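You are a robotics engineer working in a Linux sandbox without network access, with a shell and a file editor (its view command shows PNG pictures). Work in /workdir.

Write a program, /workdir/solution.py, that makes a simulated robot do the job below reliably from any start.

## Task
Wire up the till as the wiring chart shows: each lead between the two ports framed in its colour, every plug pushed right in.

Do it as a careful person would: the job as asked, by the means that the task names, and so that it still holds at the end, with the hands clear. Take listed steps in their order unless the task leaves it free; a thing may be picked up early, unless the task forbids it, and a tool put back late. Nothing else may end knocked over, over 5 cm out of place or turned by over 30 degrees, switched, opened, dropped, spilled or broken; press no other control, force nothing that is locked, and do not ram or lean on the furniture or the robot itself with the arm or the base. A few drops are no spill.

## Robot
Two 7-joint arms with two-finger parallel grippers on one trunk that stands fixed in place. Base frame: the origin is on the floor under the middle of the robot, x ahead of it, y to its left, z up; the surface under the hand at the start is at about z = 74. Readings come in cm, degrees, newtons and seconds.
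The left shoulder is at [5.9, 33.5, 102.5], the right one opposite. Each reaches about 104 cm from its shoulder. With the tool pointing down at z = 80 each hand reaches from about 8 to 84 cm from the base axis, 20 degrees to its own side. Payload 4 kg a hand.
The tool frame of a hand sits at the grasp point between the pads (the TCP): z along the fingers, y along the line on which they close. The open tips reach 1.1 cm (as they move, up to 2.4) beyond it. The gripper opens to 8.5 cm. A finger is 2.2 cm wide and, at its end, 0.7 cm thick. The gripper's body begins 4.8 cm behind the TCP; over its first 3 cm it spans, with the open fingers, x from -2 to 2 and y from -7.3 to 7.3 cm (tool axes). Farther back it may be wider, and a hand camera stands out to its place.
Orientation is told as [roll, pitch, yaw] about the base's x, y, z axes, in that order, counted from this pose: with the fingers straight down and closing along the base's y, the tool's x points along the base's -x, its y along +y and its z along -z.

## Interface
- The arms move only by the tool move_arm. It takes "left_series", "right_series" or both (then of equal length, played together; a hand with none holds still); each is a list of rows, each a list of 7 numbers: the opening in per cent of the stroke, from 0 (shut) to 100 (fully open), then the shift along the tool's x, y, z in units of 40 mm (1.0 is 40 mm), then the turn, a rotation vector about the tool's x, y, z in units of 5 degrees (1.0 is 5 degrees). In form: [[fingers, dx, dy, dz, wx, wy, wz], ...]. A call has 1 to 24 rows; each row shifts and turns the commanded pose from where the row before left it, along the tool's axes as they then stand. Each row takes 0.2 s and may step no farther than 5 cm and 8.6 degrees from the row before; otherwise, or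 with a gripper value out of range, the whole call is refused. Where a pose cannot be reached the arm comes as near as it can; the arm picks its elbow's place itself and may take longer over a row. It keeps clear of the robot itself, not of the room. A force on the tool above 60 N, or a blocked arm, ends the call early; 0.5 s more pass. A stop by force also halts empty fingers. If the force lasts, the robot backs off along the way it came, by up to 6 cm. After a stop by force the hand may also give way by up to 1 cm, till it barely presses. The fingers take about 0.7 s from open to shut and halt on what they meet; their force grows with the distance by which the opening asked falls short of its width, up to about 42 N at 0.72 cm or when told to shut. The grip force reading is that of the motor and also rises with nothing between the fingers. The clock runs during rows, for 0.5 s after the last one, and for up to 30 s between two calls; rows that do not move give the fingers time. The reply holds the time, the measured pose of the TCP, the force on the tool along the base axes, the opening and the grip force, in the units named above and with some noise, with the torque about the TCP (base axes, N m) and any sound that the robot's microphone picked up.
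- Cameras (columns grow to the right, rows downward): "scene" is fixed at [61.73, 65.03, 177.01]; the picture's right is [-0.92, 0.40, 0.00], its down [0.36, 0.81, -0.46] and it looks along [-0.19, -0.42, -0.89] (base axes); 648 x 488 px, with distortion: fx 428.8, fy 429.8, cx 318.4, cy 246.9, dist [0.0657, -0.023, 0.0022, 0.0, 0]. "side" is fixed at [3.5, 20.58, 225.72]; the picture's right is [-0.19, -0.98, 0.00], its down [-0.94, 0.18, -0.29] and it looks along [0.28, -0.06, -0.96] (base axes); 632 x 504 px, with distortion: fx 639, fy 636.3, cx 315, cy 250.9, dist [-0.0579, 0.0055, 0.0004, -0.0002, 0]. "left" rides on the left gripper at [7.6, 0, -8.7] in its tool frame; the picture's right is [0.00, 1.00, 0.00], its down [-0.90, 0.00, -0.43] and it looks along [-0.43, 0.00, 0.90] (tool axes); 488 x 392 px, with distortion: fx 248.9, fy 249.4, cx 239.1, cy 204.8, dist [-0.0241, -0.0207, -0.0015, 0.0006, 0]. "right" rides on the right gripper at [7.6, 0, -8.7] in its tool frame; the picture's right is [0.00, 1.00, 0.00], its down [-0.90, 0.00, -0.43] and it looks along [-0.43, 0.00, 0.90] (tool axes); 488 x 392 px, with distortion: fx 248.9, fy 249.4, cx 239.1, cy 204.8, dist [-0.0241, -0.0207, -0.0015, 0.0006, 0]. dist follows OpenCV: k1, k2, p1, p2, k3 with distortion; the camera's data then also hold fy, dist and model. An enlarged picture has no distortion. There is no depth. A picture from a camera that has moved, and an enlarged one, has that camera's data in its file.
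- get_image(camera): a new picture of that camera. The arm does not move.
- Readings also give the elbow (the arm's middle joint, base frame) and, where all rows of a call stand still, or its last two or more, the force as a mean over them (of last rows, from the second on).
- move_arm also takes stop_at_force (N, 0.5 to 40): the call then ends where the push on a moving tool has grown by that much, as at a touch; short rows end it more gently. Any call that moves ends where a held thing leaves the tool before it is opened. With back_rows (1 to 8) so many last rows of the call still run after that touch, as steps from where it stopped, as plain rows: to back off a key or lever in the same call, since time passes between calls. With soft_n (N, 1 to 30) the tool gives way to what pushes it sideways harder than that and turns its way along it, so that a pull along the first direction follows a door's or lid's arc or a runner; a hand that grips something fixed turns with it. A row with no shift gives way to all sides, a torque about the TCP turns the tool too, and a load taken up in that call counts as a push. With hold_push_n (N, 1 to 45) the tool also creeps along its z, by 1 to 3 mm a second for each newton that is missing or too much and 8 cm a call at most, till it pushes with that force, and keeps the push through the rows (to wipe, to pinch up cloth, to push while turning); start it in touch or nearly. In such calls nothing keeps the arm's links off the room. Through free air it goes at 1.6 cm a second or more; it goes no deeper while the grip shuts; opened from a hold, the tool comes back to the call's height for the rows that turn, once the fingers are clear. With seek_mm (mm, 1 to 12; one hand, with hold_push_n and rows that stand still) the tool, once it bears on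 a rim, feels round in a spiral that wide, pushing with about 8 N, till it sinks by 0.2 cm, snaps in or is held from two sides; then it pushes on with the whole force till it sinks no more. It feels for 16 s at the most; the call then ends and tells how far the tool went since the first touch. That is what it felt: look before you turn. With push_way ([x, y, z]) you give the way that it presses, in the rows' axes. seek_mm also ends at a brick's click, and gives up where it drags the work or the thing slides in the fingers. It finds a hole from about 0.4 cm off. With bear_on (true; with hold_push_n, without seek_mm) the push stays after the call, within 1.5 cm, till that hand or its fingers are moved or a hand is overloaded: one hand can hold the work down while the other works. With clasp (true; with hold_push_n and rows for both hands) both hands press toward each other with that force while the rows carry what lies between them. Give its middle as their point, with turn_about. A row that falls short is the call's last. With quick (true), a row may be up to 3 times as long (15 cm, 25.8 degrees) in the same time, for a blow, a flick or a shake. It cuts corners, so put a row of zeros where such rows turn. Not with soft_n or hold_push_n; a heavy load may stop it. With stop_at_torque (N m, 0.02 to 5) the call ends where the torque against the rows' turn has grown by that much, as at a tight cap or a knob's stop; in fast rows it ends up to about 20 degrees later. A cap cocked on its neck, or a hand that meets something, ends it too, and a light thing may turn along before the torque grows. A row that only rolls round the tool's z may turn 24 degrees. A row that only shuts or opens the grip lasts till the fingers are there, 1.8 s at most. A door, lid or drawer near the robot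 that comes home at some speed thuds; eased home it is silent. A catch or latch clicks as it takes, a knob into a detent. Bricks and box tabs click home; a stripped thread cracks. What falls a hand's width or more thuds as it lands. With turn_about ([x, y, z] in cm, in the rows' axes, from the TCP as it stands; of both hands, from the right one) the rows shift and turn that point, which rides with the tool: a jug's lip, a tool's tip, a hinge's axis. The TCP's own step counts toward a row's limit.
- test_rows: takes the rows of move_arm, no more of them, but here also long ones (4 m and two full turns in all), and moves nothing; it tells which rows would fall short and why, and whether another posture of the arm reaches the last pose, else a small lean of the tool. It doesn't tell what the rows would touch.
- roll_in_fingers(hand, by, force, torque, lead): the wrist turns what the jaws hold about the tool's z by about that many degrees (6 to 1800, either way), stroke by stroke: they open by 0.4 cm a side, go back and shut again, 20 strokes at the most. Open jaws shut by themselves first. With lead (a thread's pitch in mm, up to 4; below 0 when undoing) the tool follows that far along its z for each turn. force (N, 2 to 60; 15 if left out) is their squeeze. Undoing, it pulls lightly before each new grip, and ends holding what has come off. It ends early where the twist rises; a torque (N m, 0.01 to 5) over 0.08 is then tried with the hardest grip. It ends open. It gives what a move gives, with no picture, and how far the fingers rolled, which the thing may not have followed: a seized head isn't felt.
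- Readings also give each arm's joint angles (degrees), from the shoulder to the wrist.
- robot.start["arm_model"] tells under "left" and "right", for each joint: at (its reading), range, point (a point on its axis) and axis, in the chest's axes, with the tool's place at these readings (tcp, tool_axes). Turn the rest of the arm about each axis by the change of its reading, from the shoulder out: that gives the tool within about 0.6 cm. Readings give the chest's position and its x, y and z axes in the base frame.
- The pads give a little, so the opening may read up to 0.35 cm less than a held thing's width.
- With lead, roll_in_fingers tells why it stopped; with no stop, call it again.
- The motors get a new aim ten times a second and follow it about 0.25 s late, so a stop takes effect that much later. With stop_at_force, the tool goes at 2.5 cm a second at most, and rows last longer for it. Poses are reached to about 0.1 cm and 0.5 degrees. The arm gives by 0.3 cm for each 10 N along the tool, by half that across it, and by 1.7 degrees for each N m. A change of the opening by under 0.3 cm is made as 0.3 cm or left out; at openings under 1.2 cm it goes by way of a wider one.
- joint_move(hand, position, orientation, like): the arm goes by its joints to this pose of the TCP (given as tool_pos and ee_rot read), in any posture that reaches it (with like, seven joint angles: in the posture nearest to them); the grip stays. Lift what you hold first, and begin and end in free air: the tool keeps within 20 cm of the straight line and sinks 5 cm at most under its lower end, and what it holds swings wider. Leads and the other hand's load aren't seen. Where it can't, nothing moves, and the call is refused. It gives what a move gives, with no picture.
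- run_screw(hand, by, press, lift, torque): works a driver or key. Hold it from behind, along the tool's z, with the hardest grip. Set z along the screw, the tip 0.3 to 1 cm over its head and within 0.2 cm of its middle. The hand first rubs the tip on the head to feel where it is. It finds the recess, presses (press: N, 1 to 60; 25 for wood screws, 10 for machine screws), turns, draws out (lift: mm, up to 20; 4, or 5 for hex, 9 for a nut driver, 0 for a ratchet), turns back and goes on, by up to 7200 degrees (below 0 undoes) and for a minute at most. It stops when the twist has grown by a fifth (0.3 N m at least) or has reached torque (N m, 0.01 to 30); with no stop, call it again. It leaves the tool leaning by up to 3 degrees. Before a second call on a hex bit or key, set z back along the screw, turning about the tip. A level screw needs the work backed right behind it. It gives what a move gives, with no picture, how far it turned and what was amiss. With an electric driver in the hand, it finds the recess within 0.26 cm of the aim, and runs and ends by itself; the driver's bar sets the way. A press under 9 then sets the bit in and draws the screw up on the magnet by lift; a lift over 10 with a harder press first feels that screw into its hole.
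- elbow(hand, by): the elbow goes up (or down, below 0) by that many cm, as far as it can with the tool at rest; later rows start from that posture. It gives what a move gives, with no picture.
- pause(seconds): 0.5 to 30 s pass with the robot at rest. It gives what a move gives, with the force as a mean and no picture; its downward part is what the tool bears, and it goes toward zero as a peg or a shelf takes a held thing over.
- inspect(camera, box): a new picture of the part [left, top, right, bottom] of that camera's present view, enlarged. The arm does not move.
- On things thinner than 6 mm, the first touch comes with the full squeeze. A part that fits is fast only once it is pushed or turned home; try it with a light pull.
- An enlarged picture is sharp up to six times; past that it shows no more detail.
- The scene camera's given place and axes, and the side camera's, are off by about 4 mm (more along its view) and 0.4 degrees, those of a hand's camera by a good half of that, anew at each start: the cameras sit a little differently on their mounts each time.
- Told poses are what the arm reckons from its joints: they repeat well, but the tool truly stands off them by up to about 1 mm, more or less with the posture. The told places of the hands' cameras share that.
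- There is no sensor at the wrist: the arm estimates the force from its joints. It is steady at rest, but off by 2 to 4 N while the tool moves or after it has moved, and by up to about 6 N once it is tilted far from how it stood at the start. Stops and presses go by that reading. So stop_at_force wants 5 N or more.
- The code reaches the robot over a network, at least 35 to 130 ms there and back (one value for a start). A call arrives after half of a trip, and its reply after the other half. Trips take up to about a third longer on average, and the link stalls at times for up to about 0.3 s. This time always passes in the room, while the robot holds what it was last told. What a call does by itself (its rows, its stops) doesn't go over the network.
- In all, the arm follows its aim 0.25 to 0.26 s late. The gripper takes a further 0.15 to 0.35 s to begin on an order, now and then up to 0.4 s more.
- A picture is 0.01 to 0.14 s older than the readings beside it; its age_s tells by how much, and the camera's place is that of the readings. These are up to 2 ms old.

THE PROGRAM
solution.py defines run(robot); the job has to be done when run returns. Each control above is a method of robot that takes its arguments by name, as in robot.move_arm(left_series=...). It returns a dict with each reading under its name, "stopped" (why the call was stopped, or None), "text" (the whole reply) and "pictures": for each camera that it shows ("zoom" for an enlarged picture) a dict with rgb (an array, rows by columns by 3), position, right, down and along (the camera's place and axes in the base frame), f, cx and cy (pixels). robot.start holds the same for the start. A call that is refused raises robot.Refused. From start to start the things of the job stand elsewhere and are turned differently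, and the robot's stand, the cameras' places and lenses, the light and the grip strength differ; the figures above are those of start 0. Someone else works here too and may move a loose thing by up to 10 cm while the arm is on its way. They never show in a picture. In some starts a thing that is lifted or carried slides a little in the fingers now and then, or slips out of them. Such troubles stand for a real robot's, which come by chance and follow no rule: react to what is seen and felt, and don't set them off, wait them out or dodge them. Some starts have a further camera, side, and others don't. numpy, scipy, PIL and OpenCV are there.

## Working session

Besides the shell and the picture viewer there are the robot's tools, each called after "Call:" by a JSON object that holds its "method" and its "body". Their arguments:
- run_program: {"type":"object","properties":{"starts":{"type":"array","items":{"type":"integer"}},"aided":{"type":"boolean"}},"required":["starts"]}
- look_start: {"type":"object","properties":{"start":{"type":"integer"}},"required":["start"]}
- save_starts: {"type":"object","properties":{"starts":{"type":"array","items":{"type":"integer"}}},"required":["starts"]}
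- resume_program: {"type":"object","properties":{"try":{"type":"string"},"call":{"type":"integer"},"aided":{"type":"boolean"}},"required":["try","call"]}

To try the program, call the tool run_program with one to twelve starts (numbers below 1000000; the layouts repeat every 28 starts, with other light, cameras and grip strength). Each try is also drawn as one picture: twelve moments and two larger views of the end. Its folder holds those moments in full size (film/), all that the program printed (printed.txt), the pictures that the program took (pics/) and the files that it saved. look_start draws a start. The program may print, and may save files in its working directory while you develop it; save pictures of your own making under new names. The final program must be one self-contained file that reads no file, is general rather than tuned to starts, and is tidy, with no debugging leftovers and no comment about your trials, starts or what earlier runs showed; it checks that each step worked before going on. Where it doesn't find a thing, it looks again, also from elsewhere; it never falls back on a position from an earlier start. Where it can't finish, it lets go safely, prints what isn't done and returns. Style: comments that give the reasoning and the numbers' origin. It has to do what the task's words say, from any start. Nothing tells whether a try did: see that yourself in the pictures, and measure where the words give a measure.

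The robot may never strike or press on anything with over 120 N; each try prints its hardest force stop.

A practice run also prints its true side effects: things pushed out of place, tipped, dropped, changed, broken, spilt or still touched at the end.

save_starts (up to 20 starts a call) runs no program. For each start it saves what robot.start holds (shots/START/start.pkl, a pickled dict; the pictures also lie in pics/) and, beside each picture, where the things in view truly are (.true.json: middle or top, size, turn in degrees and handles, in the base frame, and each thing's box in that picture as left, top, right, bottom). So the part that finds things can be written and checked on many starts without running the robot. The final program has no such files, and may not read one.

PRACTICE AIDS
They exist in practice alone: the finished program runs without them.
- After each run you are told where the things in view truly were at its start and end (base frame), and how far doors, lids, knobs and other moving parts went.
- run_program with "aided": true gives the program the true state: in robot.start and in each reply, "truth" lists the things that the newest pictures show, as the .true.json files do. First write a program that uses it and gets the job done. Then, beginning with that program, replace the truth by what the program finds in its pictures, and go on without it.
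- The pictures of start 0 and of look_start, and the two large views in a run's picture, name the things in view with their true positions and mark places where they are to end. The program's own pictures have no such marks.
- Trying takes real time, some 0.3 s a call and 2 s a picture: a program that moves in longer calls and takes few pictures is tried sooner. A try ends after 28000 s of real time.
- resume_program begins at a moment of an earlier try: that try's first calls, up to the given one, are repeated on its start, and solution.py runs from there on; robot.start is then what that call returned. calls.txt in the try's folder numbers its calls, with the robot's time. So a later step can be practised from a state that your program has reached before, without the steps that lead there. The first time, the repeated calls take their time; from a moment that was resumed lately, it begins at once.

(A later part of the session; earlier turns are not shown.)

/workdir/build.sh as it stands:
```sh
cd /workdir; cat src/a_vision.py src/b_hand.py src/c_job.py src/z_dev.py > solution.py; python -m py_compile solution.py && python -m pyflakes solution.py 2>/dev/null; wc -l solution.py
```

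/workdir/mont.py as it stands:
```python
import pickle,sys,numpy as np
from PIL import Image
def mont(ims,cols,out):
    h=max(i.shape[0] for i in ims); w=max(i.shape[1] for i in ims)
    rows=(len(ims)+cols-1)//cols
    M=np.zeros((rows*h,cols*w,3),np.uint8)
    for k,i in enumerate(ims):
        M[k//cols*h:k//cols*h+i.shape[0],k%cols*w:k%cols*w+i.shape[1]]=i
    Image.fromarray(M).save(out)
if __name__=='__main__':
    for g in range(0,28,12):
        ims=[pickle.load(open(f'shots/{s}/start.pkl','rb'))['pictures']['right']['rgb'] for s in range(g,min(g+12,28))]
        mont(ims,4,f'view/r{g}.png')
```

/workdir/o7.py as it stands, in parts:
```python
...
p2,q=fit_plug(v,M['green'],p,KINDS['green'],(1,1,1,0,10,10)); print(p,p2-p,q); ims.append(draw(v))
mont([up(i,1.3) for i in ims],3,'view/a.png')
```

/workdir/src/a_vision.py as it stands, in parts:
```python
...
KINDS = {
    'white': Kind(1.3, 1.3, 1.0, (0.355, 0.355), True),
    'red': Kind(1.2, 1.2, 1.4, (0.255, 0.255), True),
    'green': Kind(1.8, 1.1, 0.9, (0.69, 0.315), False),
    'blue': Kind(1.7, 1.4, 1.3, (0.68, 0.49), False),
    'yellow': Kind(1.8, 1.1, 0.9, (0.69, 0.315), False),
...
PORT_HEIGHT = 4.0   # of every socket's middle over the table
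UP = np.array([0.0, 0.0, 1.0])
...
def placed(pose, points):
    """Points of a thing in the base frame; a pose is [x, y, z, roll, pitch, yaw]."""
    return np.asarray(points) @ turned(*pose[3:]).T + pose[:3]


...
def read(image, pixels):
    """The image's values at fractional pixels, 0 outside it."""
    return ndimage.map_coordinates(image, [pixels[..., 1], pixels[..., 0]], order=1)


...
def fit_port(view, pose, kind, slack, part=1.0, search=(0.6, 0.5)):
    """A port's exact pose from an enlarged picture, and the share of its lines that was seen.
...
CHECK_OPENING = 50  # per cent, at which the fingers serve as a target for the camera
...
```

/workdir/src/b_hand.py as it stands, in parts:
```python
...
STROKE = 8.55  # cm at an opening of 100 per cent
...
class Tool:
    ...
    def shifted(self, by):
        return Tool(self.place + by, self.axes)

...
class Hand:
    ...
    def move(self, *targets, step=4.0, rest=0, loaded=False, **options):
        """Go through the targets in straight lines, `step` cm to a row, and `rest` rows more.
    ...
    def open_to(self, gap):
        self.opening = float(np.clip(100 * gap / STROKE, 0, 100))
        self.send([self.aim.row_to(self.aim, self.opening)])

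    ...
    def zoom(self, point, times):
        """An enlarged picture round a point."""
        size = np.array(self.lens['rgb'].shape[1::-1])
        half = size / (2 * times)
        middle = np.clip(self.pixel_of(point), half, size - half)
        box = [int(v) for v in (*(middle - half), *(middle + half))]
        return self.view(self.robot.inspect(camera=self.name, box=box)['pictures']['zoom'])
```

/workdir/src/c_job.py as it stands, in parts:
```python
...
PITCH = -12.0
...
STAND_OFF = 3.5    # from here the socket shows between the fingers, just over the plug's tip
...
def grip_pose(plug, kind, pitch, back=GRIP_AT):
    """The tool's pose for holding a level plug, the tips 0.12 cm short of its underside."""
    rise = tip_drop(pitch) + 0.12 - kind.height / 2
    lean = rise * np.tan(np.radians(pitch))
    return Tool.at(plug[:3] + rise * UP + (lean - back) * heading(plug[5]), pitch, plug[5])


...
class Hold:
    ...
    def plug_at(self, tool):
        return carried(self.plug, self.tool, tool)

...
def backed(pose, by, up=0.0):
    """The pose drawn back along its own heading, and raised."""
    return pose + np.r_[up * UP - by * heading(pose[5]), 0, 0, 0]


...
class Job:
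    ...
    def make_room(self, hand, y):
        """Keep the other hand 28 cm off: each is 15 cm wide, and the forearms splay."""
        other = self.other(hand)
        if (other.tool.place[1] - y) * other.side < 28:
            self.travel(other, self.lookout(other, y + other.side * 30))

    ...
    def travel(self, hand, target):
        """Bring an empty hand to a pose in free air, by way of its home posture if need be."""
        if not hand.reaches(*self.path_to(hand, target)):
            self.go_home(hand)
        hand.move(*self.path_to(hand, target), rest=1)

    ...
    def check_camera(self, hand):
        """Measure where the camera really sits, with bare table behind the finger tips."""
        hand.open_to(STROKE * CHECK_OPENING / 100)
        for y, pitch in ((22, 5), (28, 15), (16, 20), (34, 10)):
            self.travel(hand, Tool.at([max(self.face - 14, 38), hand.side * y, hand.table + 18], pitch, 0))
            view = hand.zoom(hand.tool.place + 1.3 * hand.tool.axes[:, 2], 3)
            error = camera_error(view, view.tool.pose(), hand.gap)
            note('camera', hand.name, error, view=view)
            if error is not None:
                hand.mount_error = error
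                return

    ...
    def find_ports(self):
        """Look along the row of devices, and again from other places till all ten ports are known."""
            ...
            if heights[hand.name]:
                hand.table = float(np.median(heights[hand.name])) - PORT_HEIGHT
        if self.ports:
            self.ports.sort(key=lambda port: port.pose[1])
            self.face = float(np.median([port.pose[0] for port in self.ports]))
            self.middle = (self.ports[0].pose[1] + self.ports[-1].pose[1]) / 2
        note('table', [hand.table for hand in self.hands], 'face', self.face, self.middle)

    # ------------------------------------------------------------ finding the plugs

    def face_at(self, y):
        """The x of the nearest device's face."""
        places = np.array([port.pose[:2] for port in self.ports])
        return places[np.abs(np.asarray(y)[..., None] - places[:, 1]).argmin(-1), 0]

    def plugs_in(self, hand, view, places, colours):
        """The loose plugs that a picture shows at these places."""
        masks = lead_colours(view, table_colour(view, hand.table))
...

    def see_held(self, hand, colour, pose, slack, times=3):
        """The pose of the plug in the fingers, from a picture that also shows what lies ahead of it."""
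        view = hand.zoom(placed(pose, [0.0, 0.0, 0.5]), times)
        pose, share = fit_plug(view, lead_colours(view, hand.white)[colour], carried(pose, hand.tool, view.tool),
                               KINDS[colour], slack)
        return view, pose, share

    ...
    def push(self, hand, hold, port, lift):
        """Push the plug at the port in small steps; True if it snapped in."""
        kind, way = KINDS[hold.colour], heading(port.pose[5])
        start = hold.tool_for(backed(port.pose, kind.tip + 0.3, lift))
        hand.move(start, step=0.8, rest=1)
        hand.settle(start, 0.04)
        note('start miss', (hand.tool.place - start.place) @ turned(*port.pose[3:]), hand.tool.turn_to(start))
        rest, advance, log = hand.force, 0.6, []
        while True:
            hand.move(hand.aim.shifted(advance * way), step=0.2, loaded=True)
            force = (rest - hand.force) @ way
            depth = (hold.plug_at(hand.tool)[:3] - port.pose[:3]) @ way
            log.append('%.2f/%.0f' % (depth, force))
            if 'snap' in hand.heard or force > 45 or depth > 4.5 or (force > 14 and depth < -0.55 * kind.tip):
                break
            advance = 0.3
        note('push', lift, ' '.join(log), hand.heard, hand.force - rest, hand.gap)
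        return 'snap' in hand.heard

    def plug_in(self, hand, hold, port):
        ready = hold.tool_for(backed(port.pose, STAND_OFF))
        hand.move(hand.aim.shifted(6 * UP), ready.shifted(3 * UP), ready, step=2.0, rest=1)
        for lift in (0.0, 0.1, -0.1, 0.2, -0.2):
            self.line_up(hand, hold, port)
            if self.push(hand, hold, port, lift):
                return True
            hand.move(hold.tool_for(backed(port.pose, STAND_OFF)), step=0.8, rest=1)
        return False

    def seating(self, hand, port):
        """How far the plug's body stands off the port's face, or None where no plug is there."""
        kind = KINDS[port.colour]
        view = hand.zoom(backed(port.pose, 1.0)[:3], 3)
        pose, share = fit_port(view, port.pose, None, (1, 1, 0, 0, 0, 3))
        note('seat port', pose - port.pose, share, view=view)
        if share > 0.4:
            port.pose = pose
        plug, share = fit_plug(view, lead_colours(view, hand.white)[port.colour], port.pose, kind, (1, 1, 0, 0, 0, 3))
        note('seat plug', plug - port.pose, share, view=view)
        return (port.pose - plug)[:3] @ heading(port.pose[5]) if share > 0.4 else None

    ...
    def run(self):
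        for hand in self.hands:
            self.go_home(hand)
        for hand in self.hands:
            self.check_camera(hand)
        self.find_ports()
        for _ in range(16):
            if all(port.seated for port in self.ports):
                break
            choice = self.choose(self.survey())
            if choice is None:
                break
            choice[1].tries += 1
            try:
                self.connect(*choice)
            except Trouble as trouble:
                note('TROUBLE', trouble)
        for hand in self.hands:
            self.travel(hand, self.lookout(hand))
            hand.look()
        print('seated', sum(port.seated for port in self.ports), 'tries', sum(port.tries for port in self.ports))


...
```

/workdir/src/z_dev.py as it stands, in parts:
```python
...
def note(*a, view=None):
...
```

```bash
cd /workdir; cut -c1-190 runs/011_start0/log.txt | head -60; grep -h -E "push|TROUBLE" runs/011_start*/log.txt | cut -c1-200
```

```text
[6] camera right None  #1
[9] camera right [-0.09  0.11  0.59]  #2
[13] camera left [-0.23 -0.03  0.39]  #3
[17] port white [ 55.47 -39.59  78.06   0.     0.    -2.6 ] 1.00  #4
[18] port white [ 56.3  -11.04  78.2    0.     0.     0.07] 1.00  #5
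[19] port green [ 56.26 -20.47  78.2    0.     0.    -0.08] 1.00  #6
[20] port red [ 54.88 -30.47  78.12   0.     0.     1.16] 1.00  #7
[21] port green [56.33 -0.06 78.2   0.    0.   -0.14] 1.00  #8
[22] port red [56.33 -5.54 78.18  0.    0.    0.12] 1.00  #9
[26] port yellow [55.15 36.52 78.1   0.    0.    1.09] 1.00  #10
[27] port yellow [56.6  10.88 78.03  0.    0.    0.21] 1.00  #11
[28] port blue [56.54  5.46 78.11  0.    0.    0.04] 1.00  #12
[29] port blue [56.07 22.26 78.04  0.    0.   -0.19] 1.00  #13
[29] table [74.18827332401295, 74.06678392504058] face 56.28 -1.54 
[35] survey w(51,-36,6|1.1|0.00) w(50,-26,6|1.0|0.00) g(51,-21,6|1.1|0.00) g(50,-11,6|1.1|0.00) r(50,-2,-6|1.2|0.00) r(52,7,-6|1.1|0.00) y(45,11,6|1.1|0.23) y(44,20,6|1.1|0.00) b(45,29,24|1.
[36] == white right -12.00 [ 50.62 -36.27  74.84   0.     0.     6.  ] [ 55.47 -39.59  78.06   0.     0.    -2.6 ] 
[40] close white [ 50.64 -36.48  74.84   0.     0.     4.1 ] 1.00 clutter 0.00 2.30  #14
[45] grasp white gap 1.28 [ 1.2 -1.2 -0.9] [ 0.  -0.2 -0.2] [-0.2   0.03  0.01 -0.04 -0.04 -0.05] 0.32  #15
[47] held 1.28 [ 0.05  0.01 -0.   -0.   -3.54 -0.15] 0.29  #16
[47] gap port [-0.34 -0.21  0.    0.    0.   -0.12] 1.00 zfree -0.171  #17
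[52] start miss [-0.01 -0.05 -0.04] [-0.26 -0.1   0.17] 
[61]    ~ move_arm None ['heard: snap'] 
[61] push 0.00 -0.75/2 -0.59/4 -0.49/7 -0.09/6 0.40/4 0.42/9 0.52/13 0.78/13 0.99/14 heard: snap [-14.2  -0.4   5.6] 1.28 
[65] seat port [ 1.14 -0.21  0.    0.    0.    1.03] 0.83  #18
[65] seat plug [-0.05  0.03  0.    0.    0.   -0.93] 0.97  #19
[71] survey w(50,-26,6|1.1|0.00) g(51,-21,6|1.1|0.00) g(50,-11,6|1.1|0.00) r(50,-2,-6|1.2|0.00) r(52,7,-6|1.1|0.00) y(45,11,6|1.1|0.23) y(44,20,6|1.1|0.00) b(45,29,30|1.1|0.00) b(40,38,30|1.
[72] == green right -12.00 [ 50.92 -20.67  74.74   0.     0.     6.  ] [ 56.26 -20.47  78.2    0.     0.    -0.08] 
[76] close green [ 50.76 -20.81  74.74   0.     0.     4.37] 0.56 clutter 0.00 2.30  #20
[82] grasp green gap 1.79 [ 0.7 -1.   0. ] [ 1.2 -0.6  0. ] [-0.1  -0.02 -0.03 -0.07 -0.04 -0.04] 0.44  #21
[84] held 1.79 [  0.14   0.04   0.     0.   -13.58   0.01] 0.61  #22
[84] gap port [-0.36 -0.04  0.    0.    0.   -0.11] 0.88 zfree -0.222  #23
[87] start miss [0.02 0.01 0.01] [ 0.02 -0.3  -0.38] 
[95]    ~ move_arm None ['heard: snap'] 
[95] push 0.00 -0.64/1 -0.47/5 -0.34/7 -0.29/12 -0.16/13 -0.06/18 -0.06/22 0.35/21 heard: snap [-20.9  -1.1   6.2] 1.79 
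[99] seat port [0.43 0.04 0.   0.   0.   0.03] 0.79  #24
[99] seat plug [0.12 0.03 0.   0.   0.   0.13] 0.87  #25
[105] survey w(50,-26,6|1.1|0.00) g(50,-11,6|1.1|0.00) r(50,-2,-6|1.2|0.00) r(52,7,-6|1.1|0.00) y(45,11,6|1.1|0.22) y(44,20,6|1.1|0.00) b(45,29,30|1.1|0.00) b(40,38,30|1.1|0.00) 
[108] == red right -12.00 [50.47 -2.25 74.79  0.    0.   -6.  ] [ 54.88 -30.47  78.12   0.     0.     1.16] 
[112] close red [50.41 -2.15 74.79  0.    0.   -6.11] 0.97 clutter 0.00 2.30  #26
[118] grasp red gap 1.22 [ 0.3 -0.2 -0.7] [ 0.3 -0.4 -0.8] [-0.07  0.02 -0.03  0.04  0.03 -0.08] 0.53  #27
[120] held 1.22 [ 0.15  0.03  0.    0.   -8.73 -0.01] 0.60  #28
[120] gap port [-0.34 -0.14  0.    0.    0.    0.16] 0.84 zfree -0.196  #29
[123] start miss [ 0.   -0.03  0.01] [0.01 0.1  0.04] 
[135]    ~ move_arm None ['heard: snap'] 
[135] push 0.00 -1.08/1 -0.89/3 -0.74/6 -0.40/6 -0.15/6 0.35/1 0.77/2 1.01/3 1.06/7 1.17/10 1.32/16 1.59/16 heard: snap [-15.7   1.8   4.5] 1.22 
[139] seat port [ 0.26  0.23  0.    0.    0.   -0.97] 0.15  #30
[139] seat plug [0.5 0.3 0.  0.  0.  0.7] 0.52  #31
[145] survey w(50,-26,6|1.1|0.06) g(50,-11,6|1.1|0.00) r(50,5,66|1.1|0.00) y(45,10,0|1.1|0.00) y(44,20,6|1.1|0.00) b(45,29,30|1.1|0.00) b(40,38,30|1.1|0.00) 
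[148] == red right -12.00 [50.28  4.93 74.79  0.    0.   66.  ] [56.33 -5.54 78.18  0.    0.    0.12] 
[152] close red [50.26  4.34 74.79  0.    0.   63.53] 0.95 clutter 0.00 2.30  #32
[158] grasp red gap 1.22 [1.9 0.  1.4] [ 0.4 -1.  -0.3] [-0.12 -0.12 -0.02 -0.13 -0.01  0.14] 0.72  #33
[160] held 1.22 [ 0.14 -0.03  0.   -0.   -8.71 -0.02] 0.66  #34
[160] gap port [-0.34  0.04  0.    0.    0.   -0.08] 0.80 zfree -0.220  #35
[165] start miss [-0.05 -0.05  0.01] [0.02 0.   0.08] 
[172]    ~ move_arm None ['heard: snap'] 
[172] push 0.00 -1.11/-0 -0.88/2 -0.63/4 -0.47/5 -0.31/8 -0.05/9 0.12/12 heard: snap [-11.7  -0.5   1.1] 1.22 
[176] seat port [ 0.27  0.03  0.    0.    0.   -0.1 ] 0.88  #36
[176] seat plug [0.09 0.   0.   0.   0.   0.13] 1.00  #37
[182] survey w(50,-26,6|1.1|0.00) g(50,-11,6|1.1|0.00) y(45,10,0|1.1|0.00) y(44,20,6|1.1|0.00) b(45,29,30|1.1|0.00) b(40,38,30|1.1|0.00) 
[185] == green right -12.00 [ 50.02 -10.77  74.74   0.     0.     6.  ] [56.33 -0.06 78.2   0.    0.   -0.14] 
[61] push 0.00 -0.75/2 -0.59/4 -0.49/7 -0.09/6 0.40/4 0.42/9 0.52/13 0.78/13 0.99/14 heard: snap [-14.2  -0.4   5.6] 1.28 
[95] push 0.00 -0.64/1 -0.47/5 -0.34/7 -0.29/12 -0.16/13 -0.06/18 -0.06/22 0.35/21 heard: snap [-20.9  -1.1   6.2] 1.79 
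[135] push 0.00 -1.08/1 -0.89/3 -0.74/6 -0.40/6 -0.15/6 0.35/1 0.77/2 1.01/3 1.06/7 1.17/10 1.32/16 1.59/16 heard: snap [-15.7   1.8   4.5] 1.22 
[172] push 0.00 -1.11/-0 -0.88/2 -0.63/4 -0.47/5 -0.31/8 -0.05/9 0.12/12 heard: snap [-11.7  -0.5   1.1] 1.22 
[199] TROUBLE the right arm stopped: stopped in row 5 (right hand): the held thing left the tool; the commanded pose is now the measured one 
[227] push 0.00 -0.72/1 -0.64/5 -0.47/9 -0.36/12 0.03/11 heard: snap [-10.6   2.5   2.3] 1.79 
[260] push 0.00 -1.07/3 -0.93/6 -0.68/6 -0.62/10 -0.52/14 -0.39/18 -0.06/16 heard: snap [-16.2   3.    6. ] 1.66 
[297] push 0.00 -0.77/4 -0.57/5 -0.23/6 0.27/3 0.59/2 0.69/7 0.80/9 0.93/13 0.94/16 1.31/15 1.47/18 heard: snap [-18.2   0.9   5.9] 1.79 
[330] push 0.00 -1.06/2 -0.92/5 -0.59/7 -0.33/7 -0.15/8 0.04/10 0.14/14 0.25/17 0.59/16 heard: snap [-16.3   1.2   4.2] 1.66 
[363] push 0.00 -0.71/1 -0.63/7 -0.60/10 -0.41/11 -0.25/15 -0.22/19 0.21/16 heard: snap [-15.9   0.2   5.4] 1.28 
[395] push 0.00 -0.68/2 -0.52/5 -0.39/8 -0.33/11 -0.23/15 0.15/13 heard: snap [-12.7  -1.6   2.2] 1.79 
[70] push 0.00 -0.80/1 -0.64/4 -0.44/6 -0.14/6 0.39/3 0.74/3 1.03/2 1.34/3 1.43/6 1.49/11 1.62/14 1.68/18 2.13/16 heard: snap [-15.8   0.9   4.7] 1.29 
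[101] push 0.00 -0.71/5 -0.48/6 -0.44/11 -0.28/13 0.09/12 heard: snap [-11.7  -2.2   4.5] 1.80 
[134] push 0.00 -0.81/2 -0.67/5 -0.49/8 -0.41/11 -0.25/14 0.16/12 heard: snap [-12.2  -0.1   3.8] 1.29 
[178] push 0.00 -1.13/1 -1.00/4 -0.81/7 -0.40/6 -0.12/6 0.31/3 0.75/4 0.98/3 1.39/2 1.67/2 1.87/2 2.25/1 2.55/3 2.59/6 2.63/10 2.75/15 3.18/12 heard: snap [-11.9   0.8   1.9] 1.19 
[211] push 0.00 -0.69/4 -0.59/6 -0.43/9 -0.33/15 -0.19/15 0.21/16 heard: snap [-15.9   0.6   5.9] 1.80 
[245] push 0.00 -0.70/2 -0.46/3 -0.29/6 -0.17/8 0.03/10 0.35/9 heard: snap [-8.6  2.   3.5] 1.80 
[280] push 0.00 -1.02/1 -0.91/4 -0.77/6 -0.46/7 -0.37/12 -0.26/14 -0.07/15 0.18/17 heard: snap [-17.1   1.5   5.4] 1.67 
[317] push 0.00 -1.05/-1 -0.96/3 -0.85/6 -0.54/6 -0.42/10 -0.36/12 -0.30/17 0.07/17 heard: snap [-17.    2.9   3.1] 1.19 
[353] push 0.00 -1.04/2 -0.91/5 -0.82/9 -0.51/10 -0.43/14 -0.37/17 -0.02/16 heard: snap [-15.7   0.5   3.4] 1.67 
[390] push 0.00 -0.78/3 -0.67/6 -0.61/10 -0.47/13 -0.42/15 -0.38/21 0.01/19 heard: snap [-19.3   2.3   5.6] 1.80 
```

View /workdir/runs/011_start15/film.png

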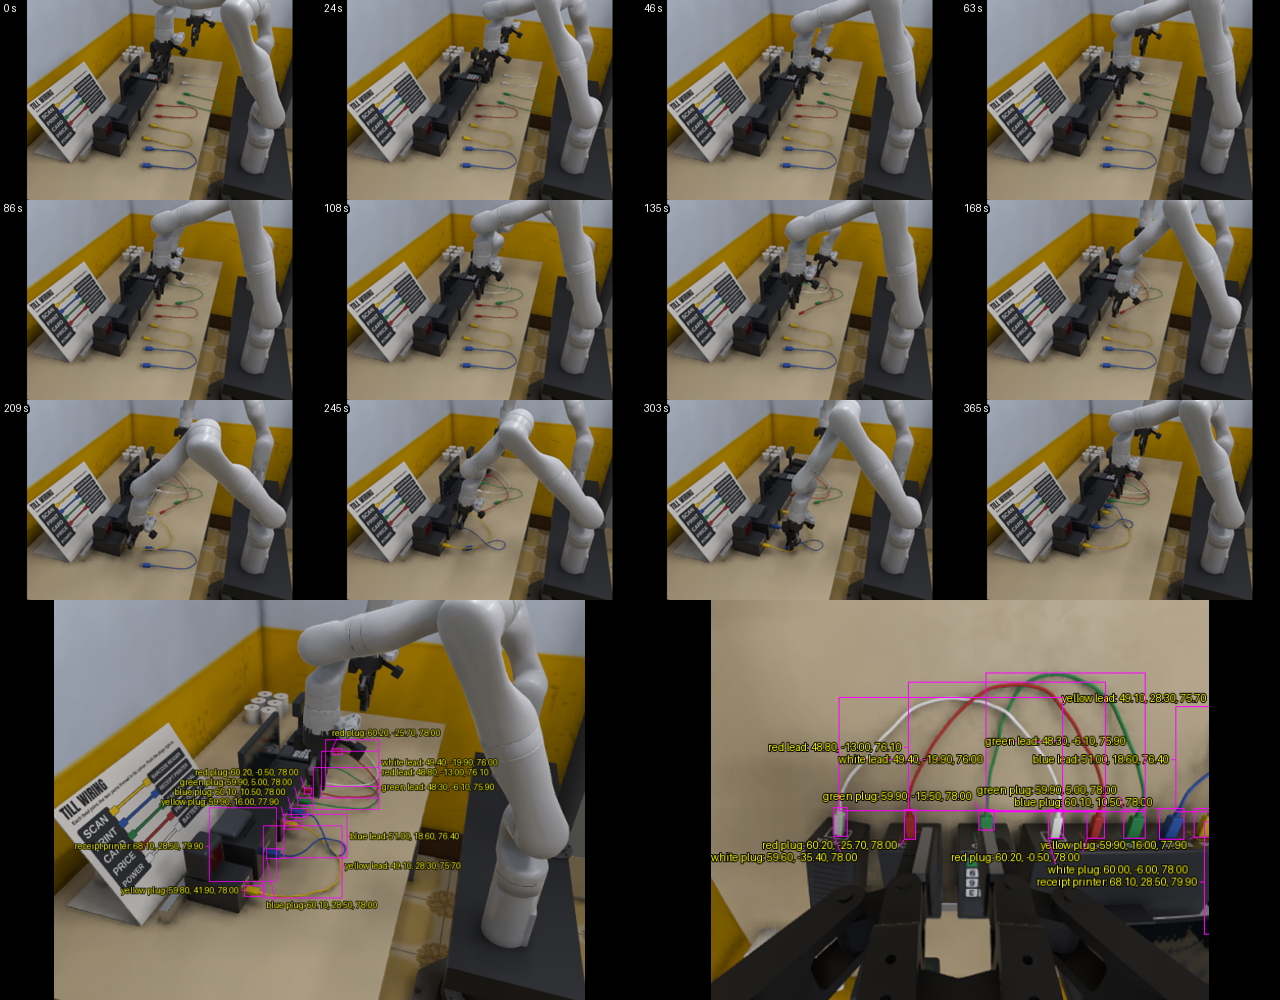

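```bash
cd /workdir; cat > sh.py <<'E'
import sys,cv2,numpy as np
from mont import mont
# usage: sh.py cols run:n,n,n run:n ...
ims=[]
for a in sys.argv[2:]:
    run,ns=a.split(':')
    for n in ns.split(','):
        f=f'runs/{run}/n{int(n):03d}.jpg' if n.isdigit() else f'runs/{run}/pics/{n}.png'
        im=cv2.imread(f)[...,::-1].copy(); cv2.putText(im,run[4:]+' '+n,(4,16),0,.5,(255,0,255),2); ims.append(im)
mont(ims,int(sys.argv[1]),'view/a.png')
E
python sh.py 4 011_start0:1,15,16,17,20,21,22,27,28,29,30,31; grep -E "grasp|held|gap port" runs/011_start15/log.txt | cut -c1-150
```

```text
[52] grasp white gap 1.33 [1.1 1.7 0.3] [1.  1.7 0.6] [-0.18  0.01  0.02 -0.01 -0.   -0.08] 0.27  #15
[54] held 1.29 [ 0.03 -0.06  0.    0.   -3.23  0.03] 0.34  #16
[54] gap port [-0.19 -0.04  0.    0.    0.   -0.03] 1.00 zfree -0.151  #17
[91] grasp green gap 1.80 [1.3 1.4 0.9] [-0.7  1.4  1. ] [-0.04 -0.03 -0.   -0.04  0.06 -0.01] 0.32  #21
[93] held 1.80 [  0.18   0.02   0.     0.   -13.89  -0.02] 0.67  #22
[93] gap port [-0.16  0.1   0.    0.    0.   -0.39] 1.00 zfree -0.117  #23
[121] grasp white gap 1.29 [ 1.2  0.9 -0.7] [ 1.4  0.8 -0.5] [-0.17  0.01  0.02 -0.05 -0.01 -0.06] 0.46  #27
[123] held 1.29 [ 0.03  0.01  0.    0.   -3.01 -0.07] 0.29  #28
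[123] gap port [-0.22  0.15  0.    0.    0.   -0.28] 1.00 zfree -0.153  #29
[156] grasp red gap 1.19 [1.  1.4 0.7] [1.2 0.7 1.1] [-0.11 -0.    0.04  0.03  0.06  0.01] 0.66  #33
[158] held 1.19 [ 0.09 -0.    0.    0.   -4.33 -0.11] 0.60  #34
[158] gap port [-0.18 -0.02  0.    0.    0.   -0.28] 0.96 zfree -0.098  #35
[198] grasp yellow gap 1.80 [-0.1 -1.2 -0.5] [-0.3 -1.2 -0.3] [ 0.01  0.08 -0.03  0.01 -0.05  0.06] 0.63  #39
[200] held 1.80 [  0.18  -0.04  -0.     0.   -11.83  -0.15] 0.75  #40
[200] gap port [-0.24  0.01  0.    0.    0.    0.12] 1.00 zfree -0.095  #41
[232] grasp yellow gap 1.80 [0.6 0.2 0.7] [0.5 0.5 0.8] [-0.03  0.03  0.   -0.01 -0.09  0.05] 0.43  #45
[234] held 1.80 [ 0.08  0.03  0.    0.   -9.88  0.03] 0.73  #46
[234] gap port [-0.    0.32  0.    0.    0.   -0.13] 1.00 zfree -0.108  #47
[265] grasp blue gap 1.67 [0.3 2.1 0.4] [-0.1  2.1  0.3] [-0.05 -0.03 -0.01 -0.04 -0.06 -0.1 ] 0.55  #51
[267] held 1.67 [  0.22   0.04   0.    -0.   -12.36   0.08] 0.71  #52
[267] gap port [-0.1   0.22  0.    0.    0.    0.04] 0.84 zfree -0.103  #53
[302] grasp red gap 1.19 [-0.2  0.5 -0.9] [-0.5  0.9 -0.5] [-0.12  0.   -0.03  0.02  0.    0.17] 0.67  #57
[304] held 1.19 [ 0.11 -0.01 -0.   -0.   -4.96 -0.04] 0.78  #58
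[304] gap port [-0.12  0.26  0.    0.    0.   -0.06] 0.95 zfree -0.099  #59
[339] grasp blue gap 1.73 [ 0.4  0.1 -0.2] [ 0.3  0.2 -0.2] [ 0.    0.09 -0.02 -0.05  0.01  0.02] 0.52  #63
[341] held 1.73 [  0.18  -0.04   0.    -0.   -10.02   0.06] 0.67  #64
[341] gap port [-0.14 -0.05  0.    0.    0.    0.09] 0.79 zfree -0.118  #65
[376] grasp green gap 1.80 [-1.2 -0.2 -1. ] [-1.3  0.5  1. ] [-0.04 -0.02 -0.03 -0.02  0.01 -0.05] 0.47  #69
[378] held 1.80 [  0.13   0.03   0.     0.   -10.66   0.04] 0.58  #70
[378] gap port [-0.07 -0.1   0.    0.    0.   -0.02] 1.00 zfree -0.083  #71
```

View /workdir/view/a.png

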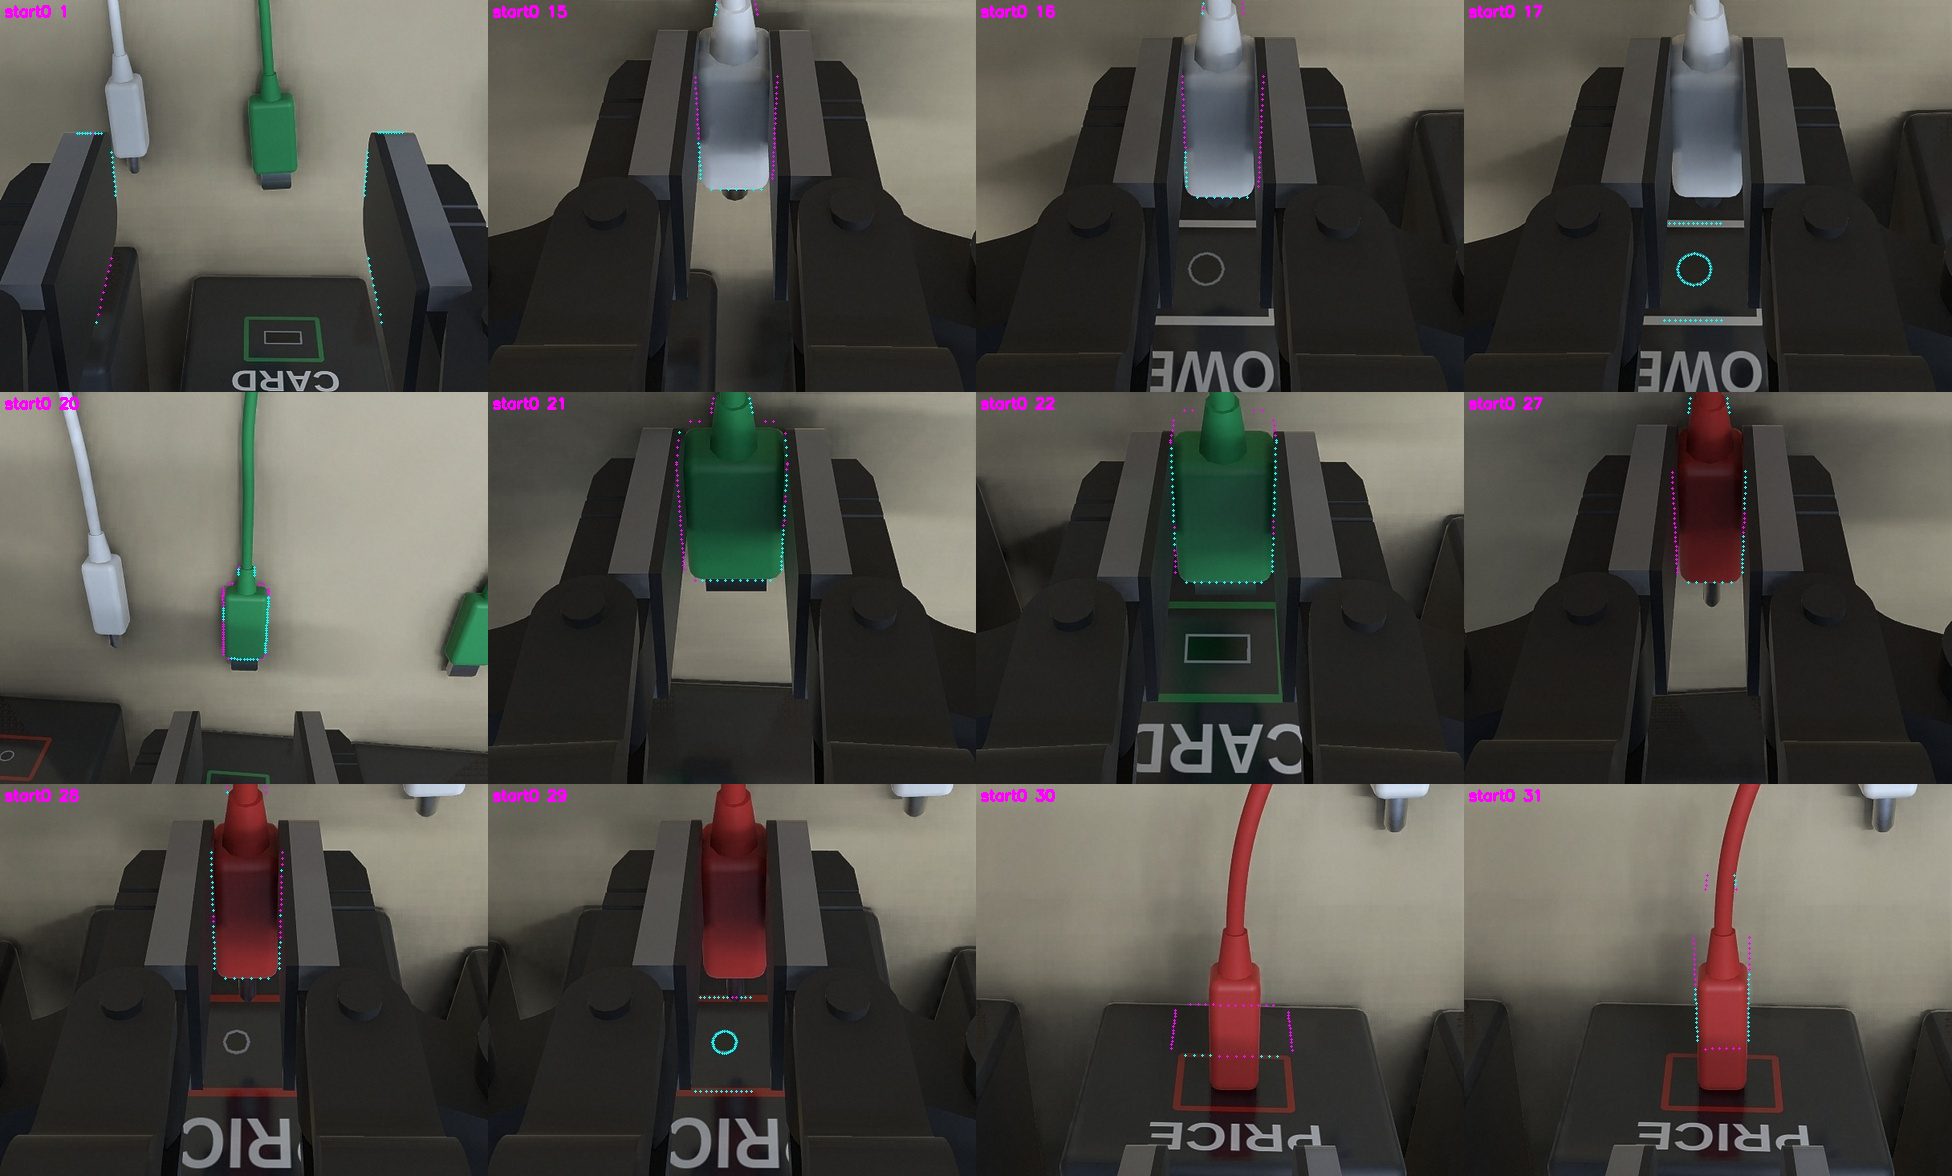

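```bash
cd /workdir; python - <<'E'
s=open('src/c_job.py').read()
s=s.replace("for y, pitch in ((22, 5), (28, 15), (16, 20), (34, 10)):","for y, pitch in ((22, 15), (28, 20), (16, 25), (34, 10)):")
s=s.replace('''    # ------------------------------------------------------------ finding the plugs
''','''    def gauge_table(self, hand):
        """Take the table's height from a port seen as closely as when plugging in.

        A frame's size gives its distance to about 0.03 cm from there, and to 0.2 cm from afar.
        """
        hand.open_to(STROKE * CHECK_OPENING / 100)
        for port in sorted(self.ports, key=lambda port: abs(port.pose[1] - self.middle - hand.side * 14))[:3]:
            kind = KINDS[port.colour]
            self.make_room(hand, port.pose[1])
            self.travel(hand, grip_pose(backed(port.pose, STAND_OFF + 1, 1.5), kind, PITCH))
            view = hand.zoom(port.pose[:3], 4)
            pose, share = fit_port(view, port.pose, kind, (1, 1, 1, 0, 0, 3))
            note('gauge', hand.name, pose, share, view=view)
            if share > 0.8:
                hand.table = pose[2] - PORT_HEIGHT
                return

    # ------------------------------------------------------------ finding the plugs
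''')
s=s.replace('''        self.find_ports()
        for _''','''        self.find_ports()
        for hand in self.hands:
            self.gauge_table(hand)
        for _''')
s=s.replace("view = hand.zoom(placed(pose, [0.0, 0.0, 0.5]), times)","view = hand.zoom(placed(pose, [-0.7, 0.0, 0.5]), times)").replace("slack, times=3):","slack, times=2.7):")
s=s.replace('''        return 'snap' in hand.heard
''','''        if depth > 0:
            # The device has slid back toward the rail.
            port.pose = backed(port.pose, -depth)
        return 'snap' in hand.heard
''')
s=s.replace('''        hand.move(hand.aim.shifted(6 * UP), ready.shifted(3 * UP), ready, step=2.0, rest=1)
''','''        # Go sideways 5 cm before the foremost face on the way: the tip is up to 1.4 cm long.
        plug = hold.plug_at(hand.tool)
        lane = self.face_at(np.linspace(plug[1], port.pose[1], 20)).min() - 5.0
        lifted = hand.aim.shifted(6.5 * UP)
        hand.move(lifted, lifted.shifted([min(lane - plug[0], 0), 0, 0]),
                  ready.shifted([min(lane - port.pose[0] + STAND_OFF, 0), 0, 3]), ready.shifted(1.5 * UP), ready,
                  step=2.0, rest=1)
''')
s=s.replace("pose, share = fit_port(view, port.pose, None, (1, 1, 0, 0, 0, 3))\n        note('seat port'","pose, share = fit_port(view, port.pose, None, (1, 1, 0, 0, 0, 3), search=(0.9, 0.6))\n        note('seat port'")
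open('src/c_job.py','w').write(s)
E
sh build.sh
```

```text
1124 solution.py
```

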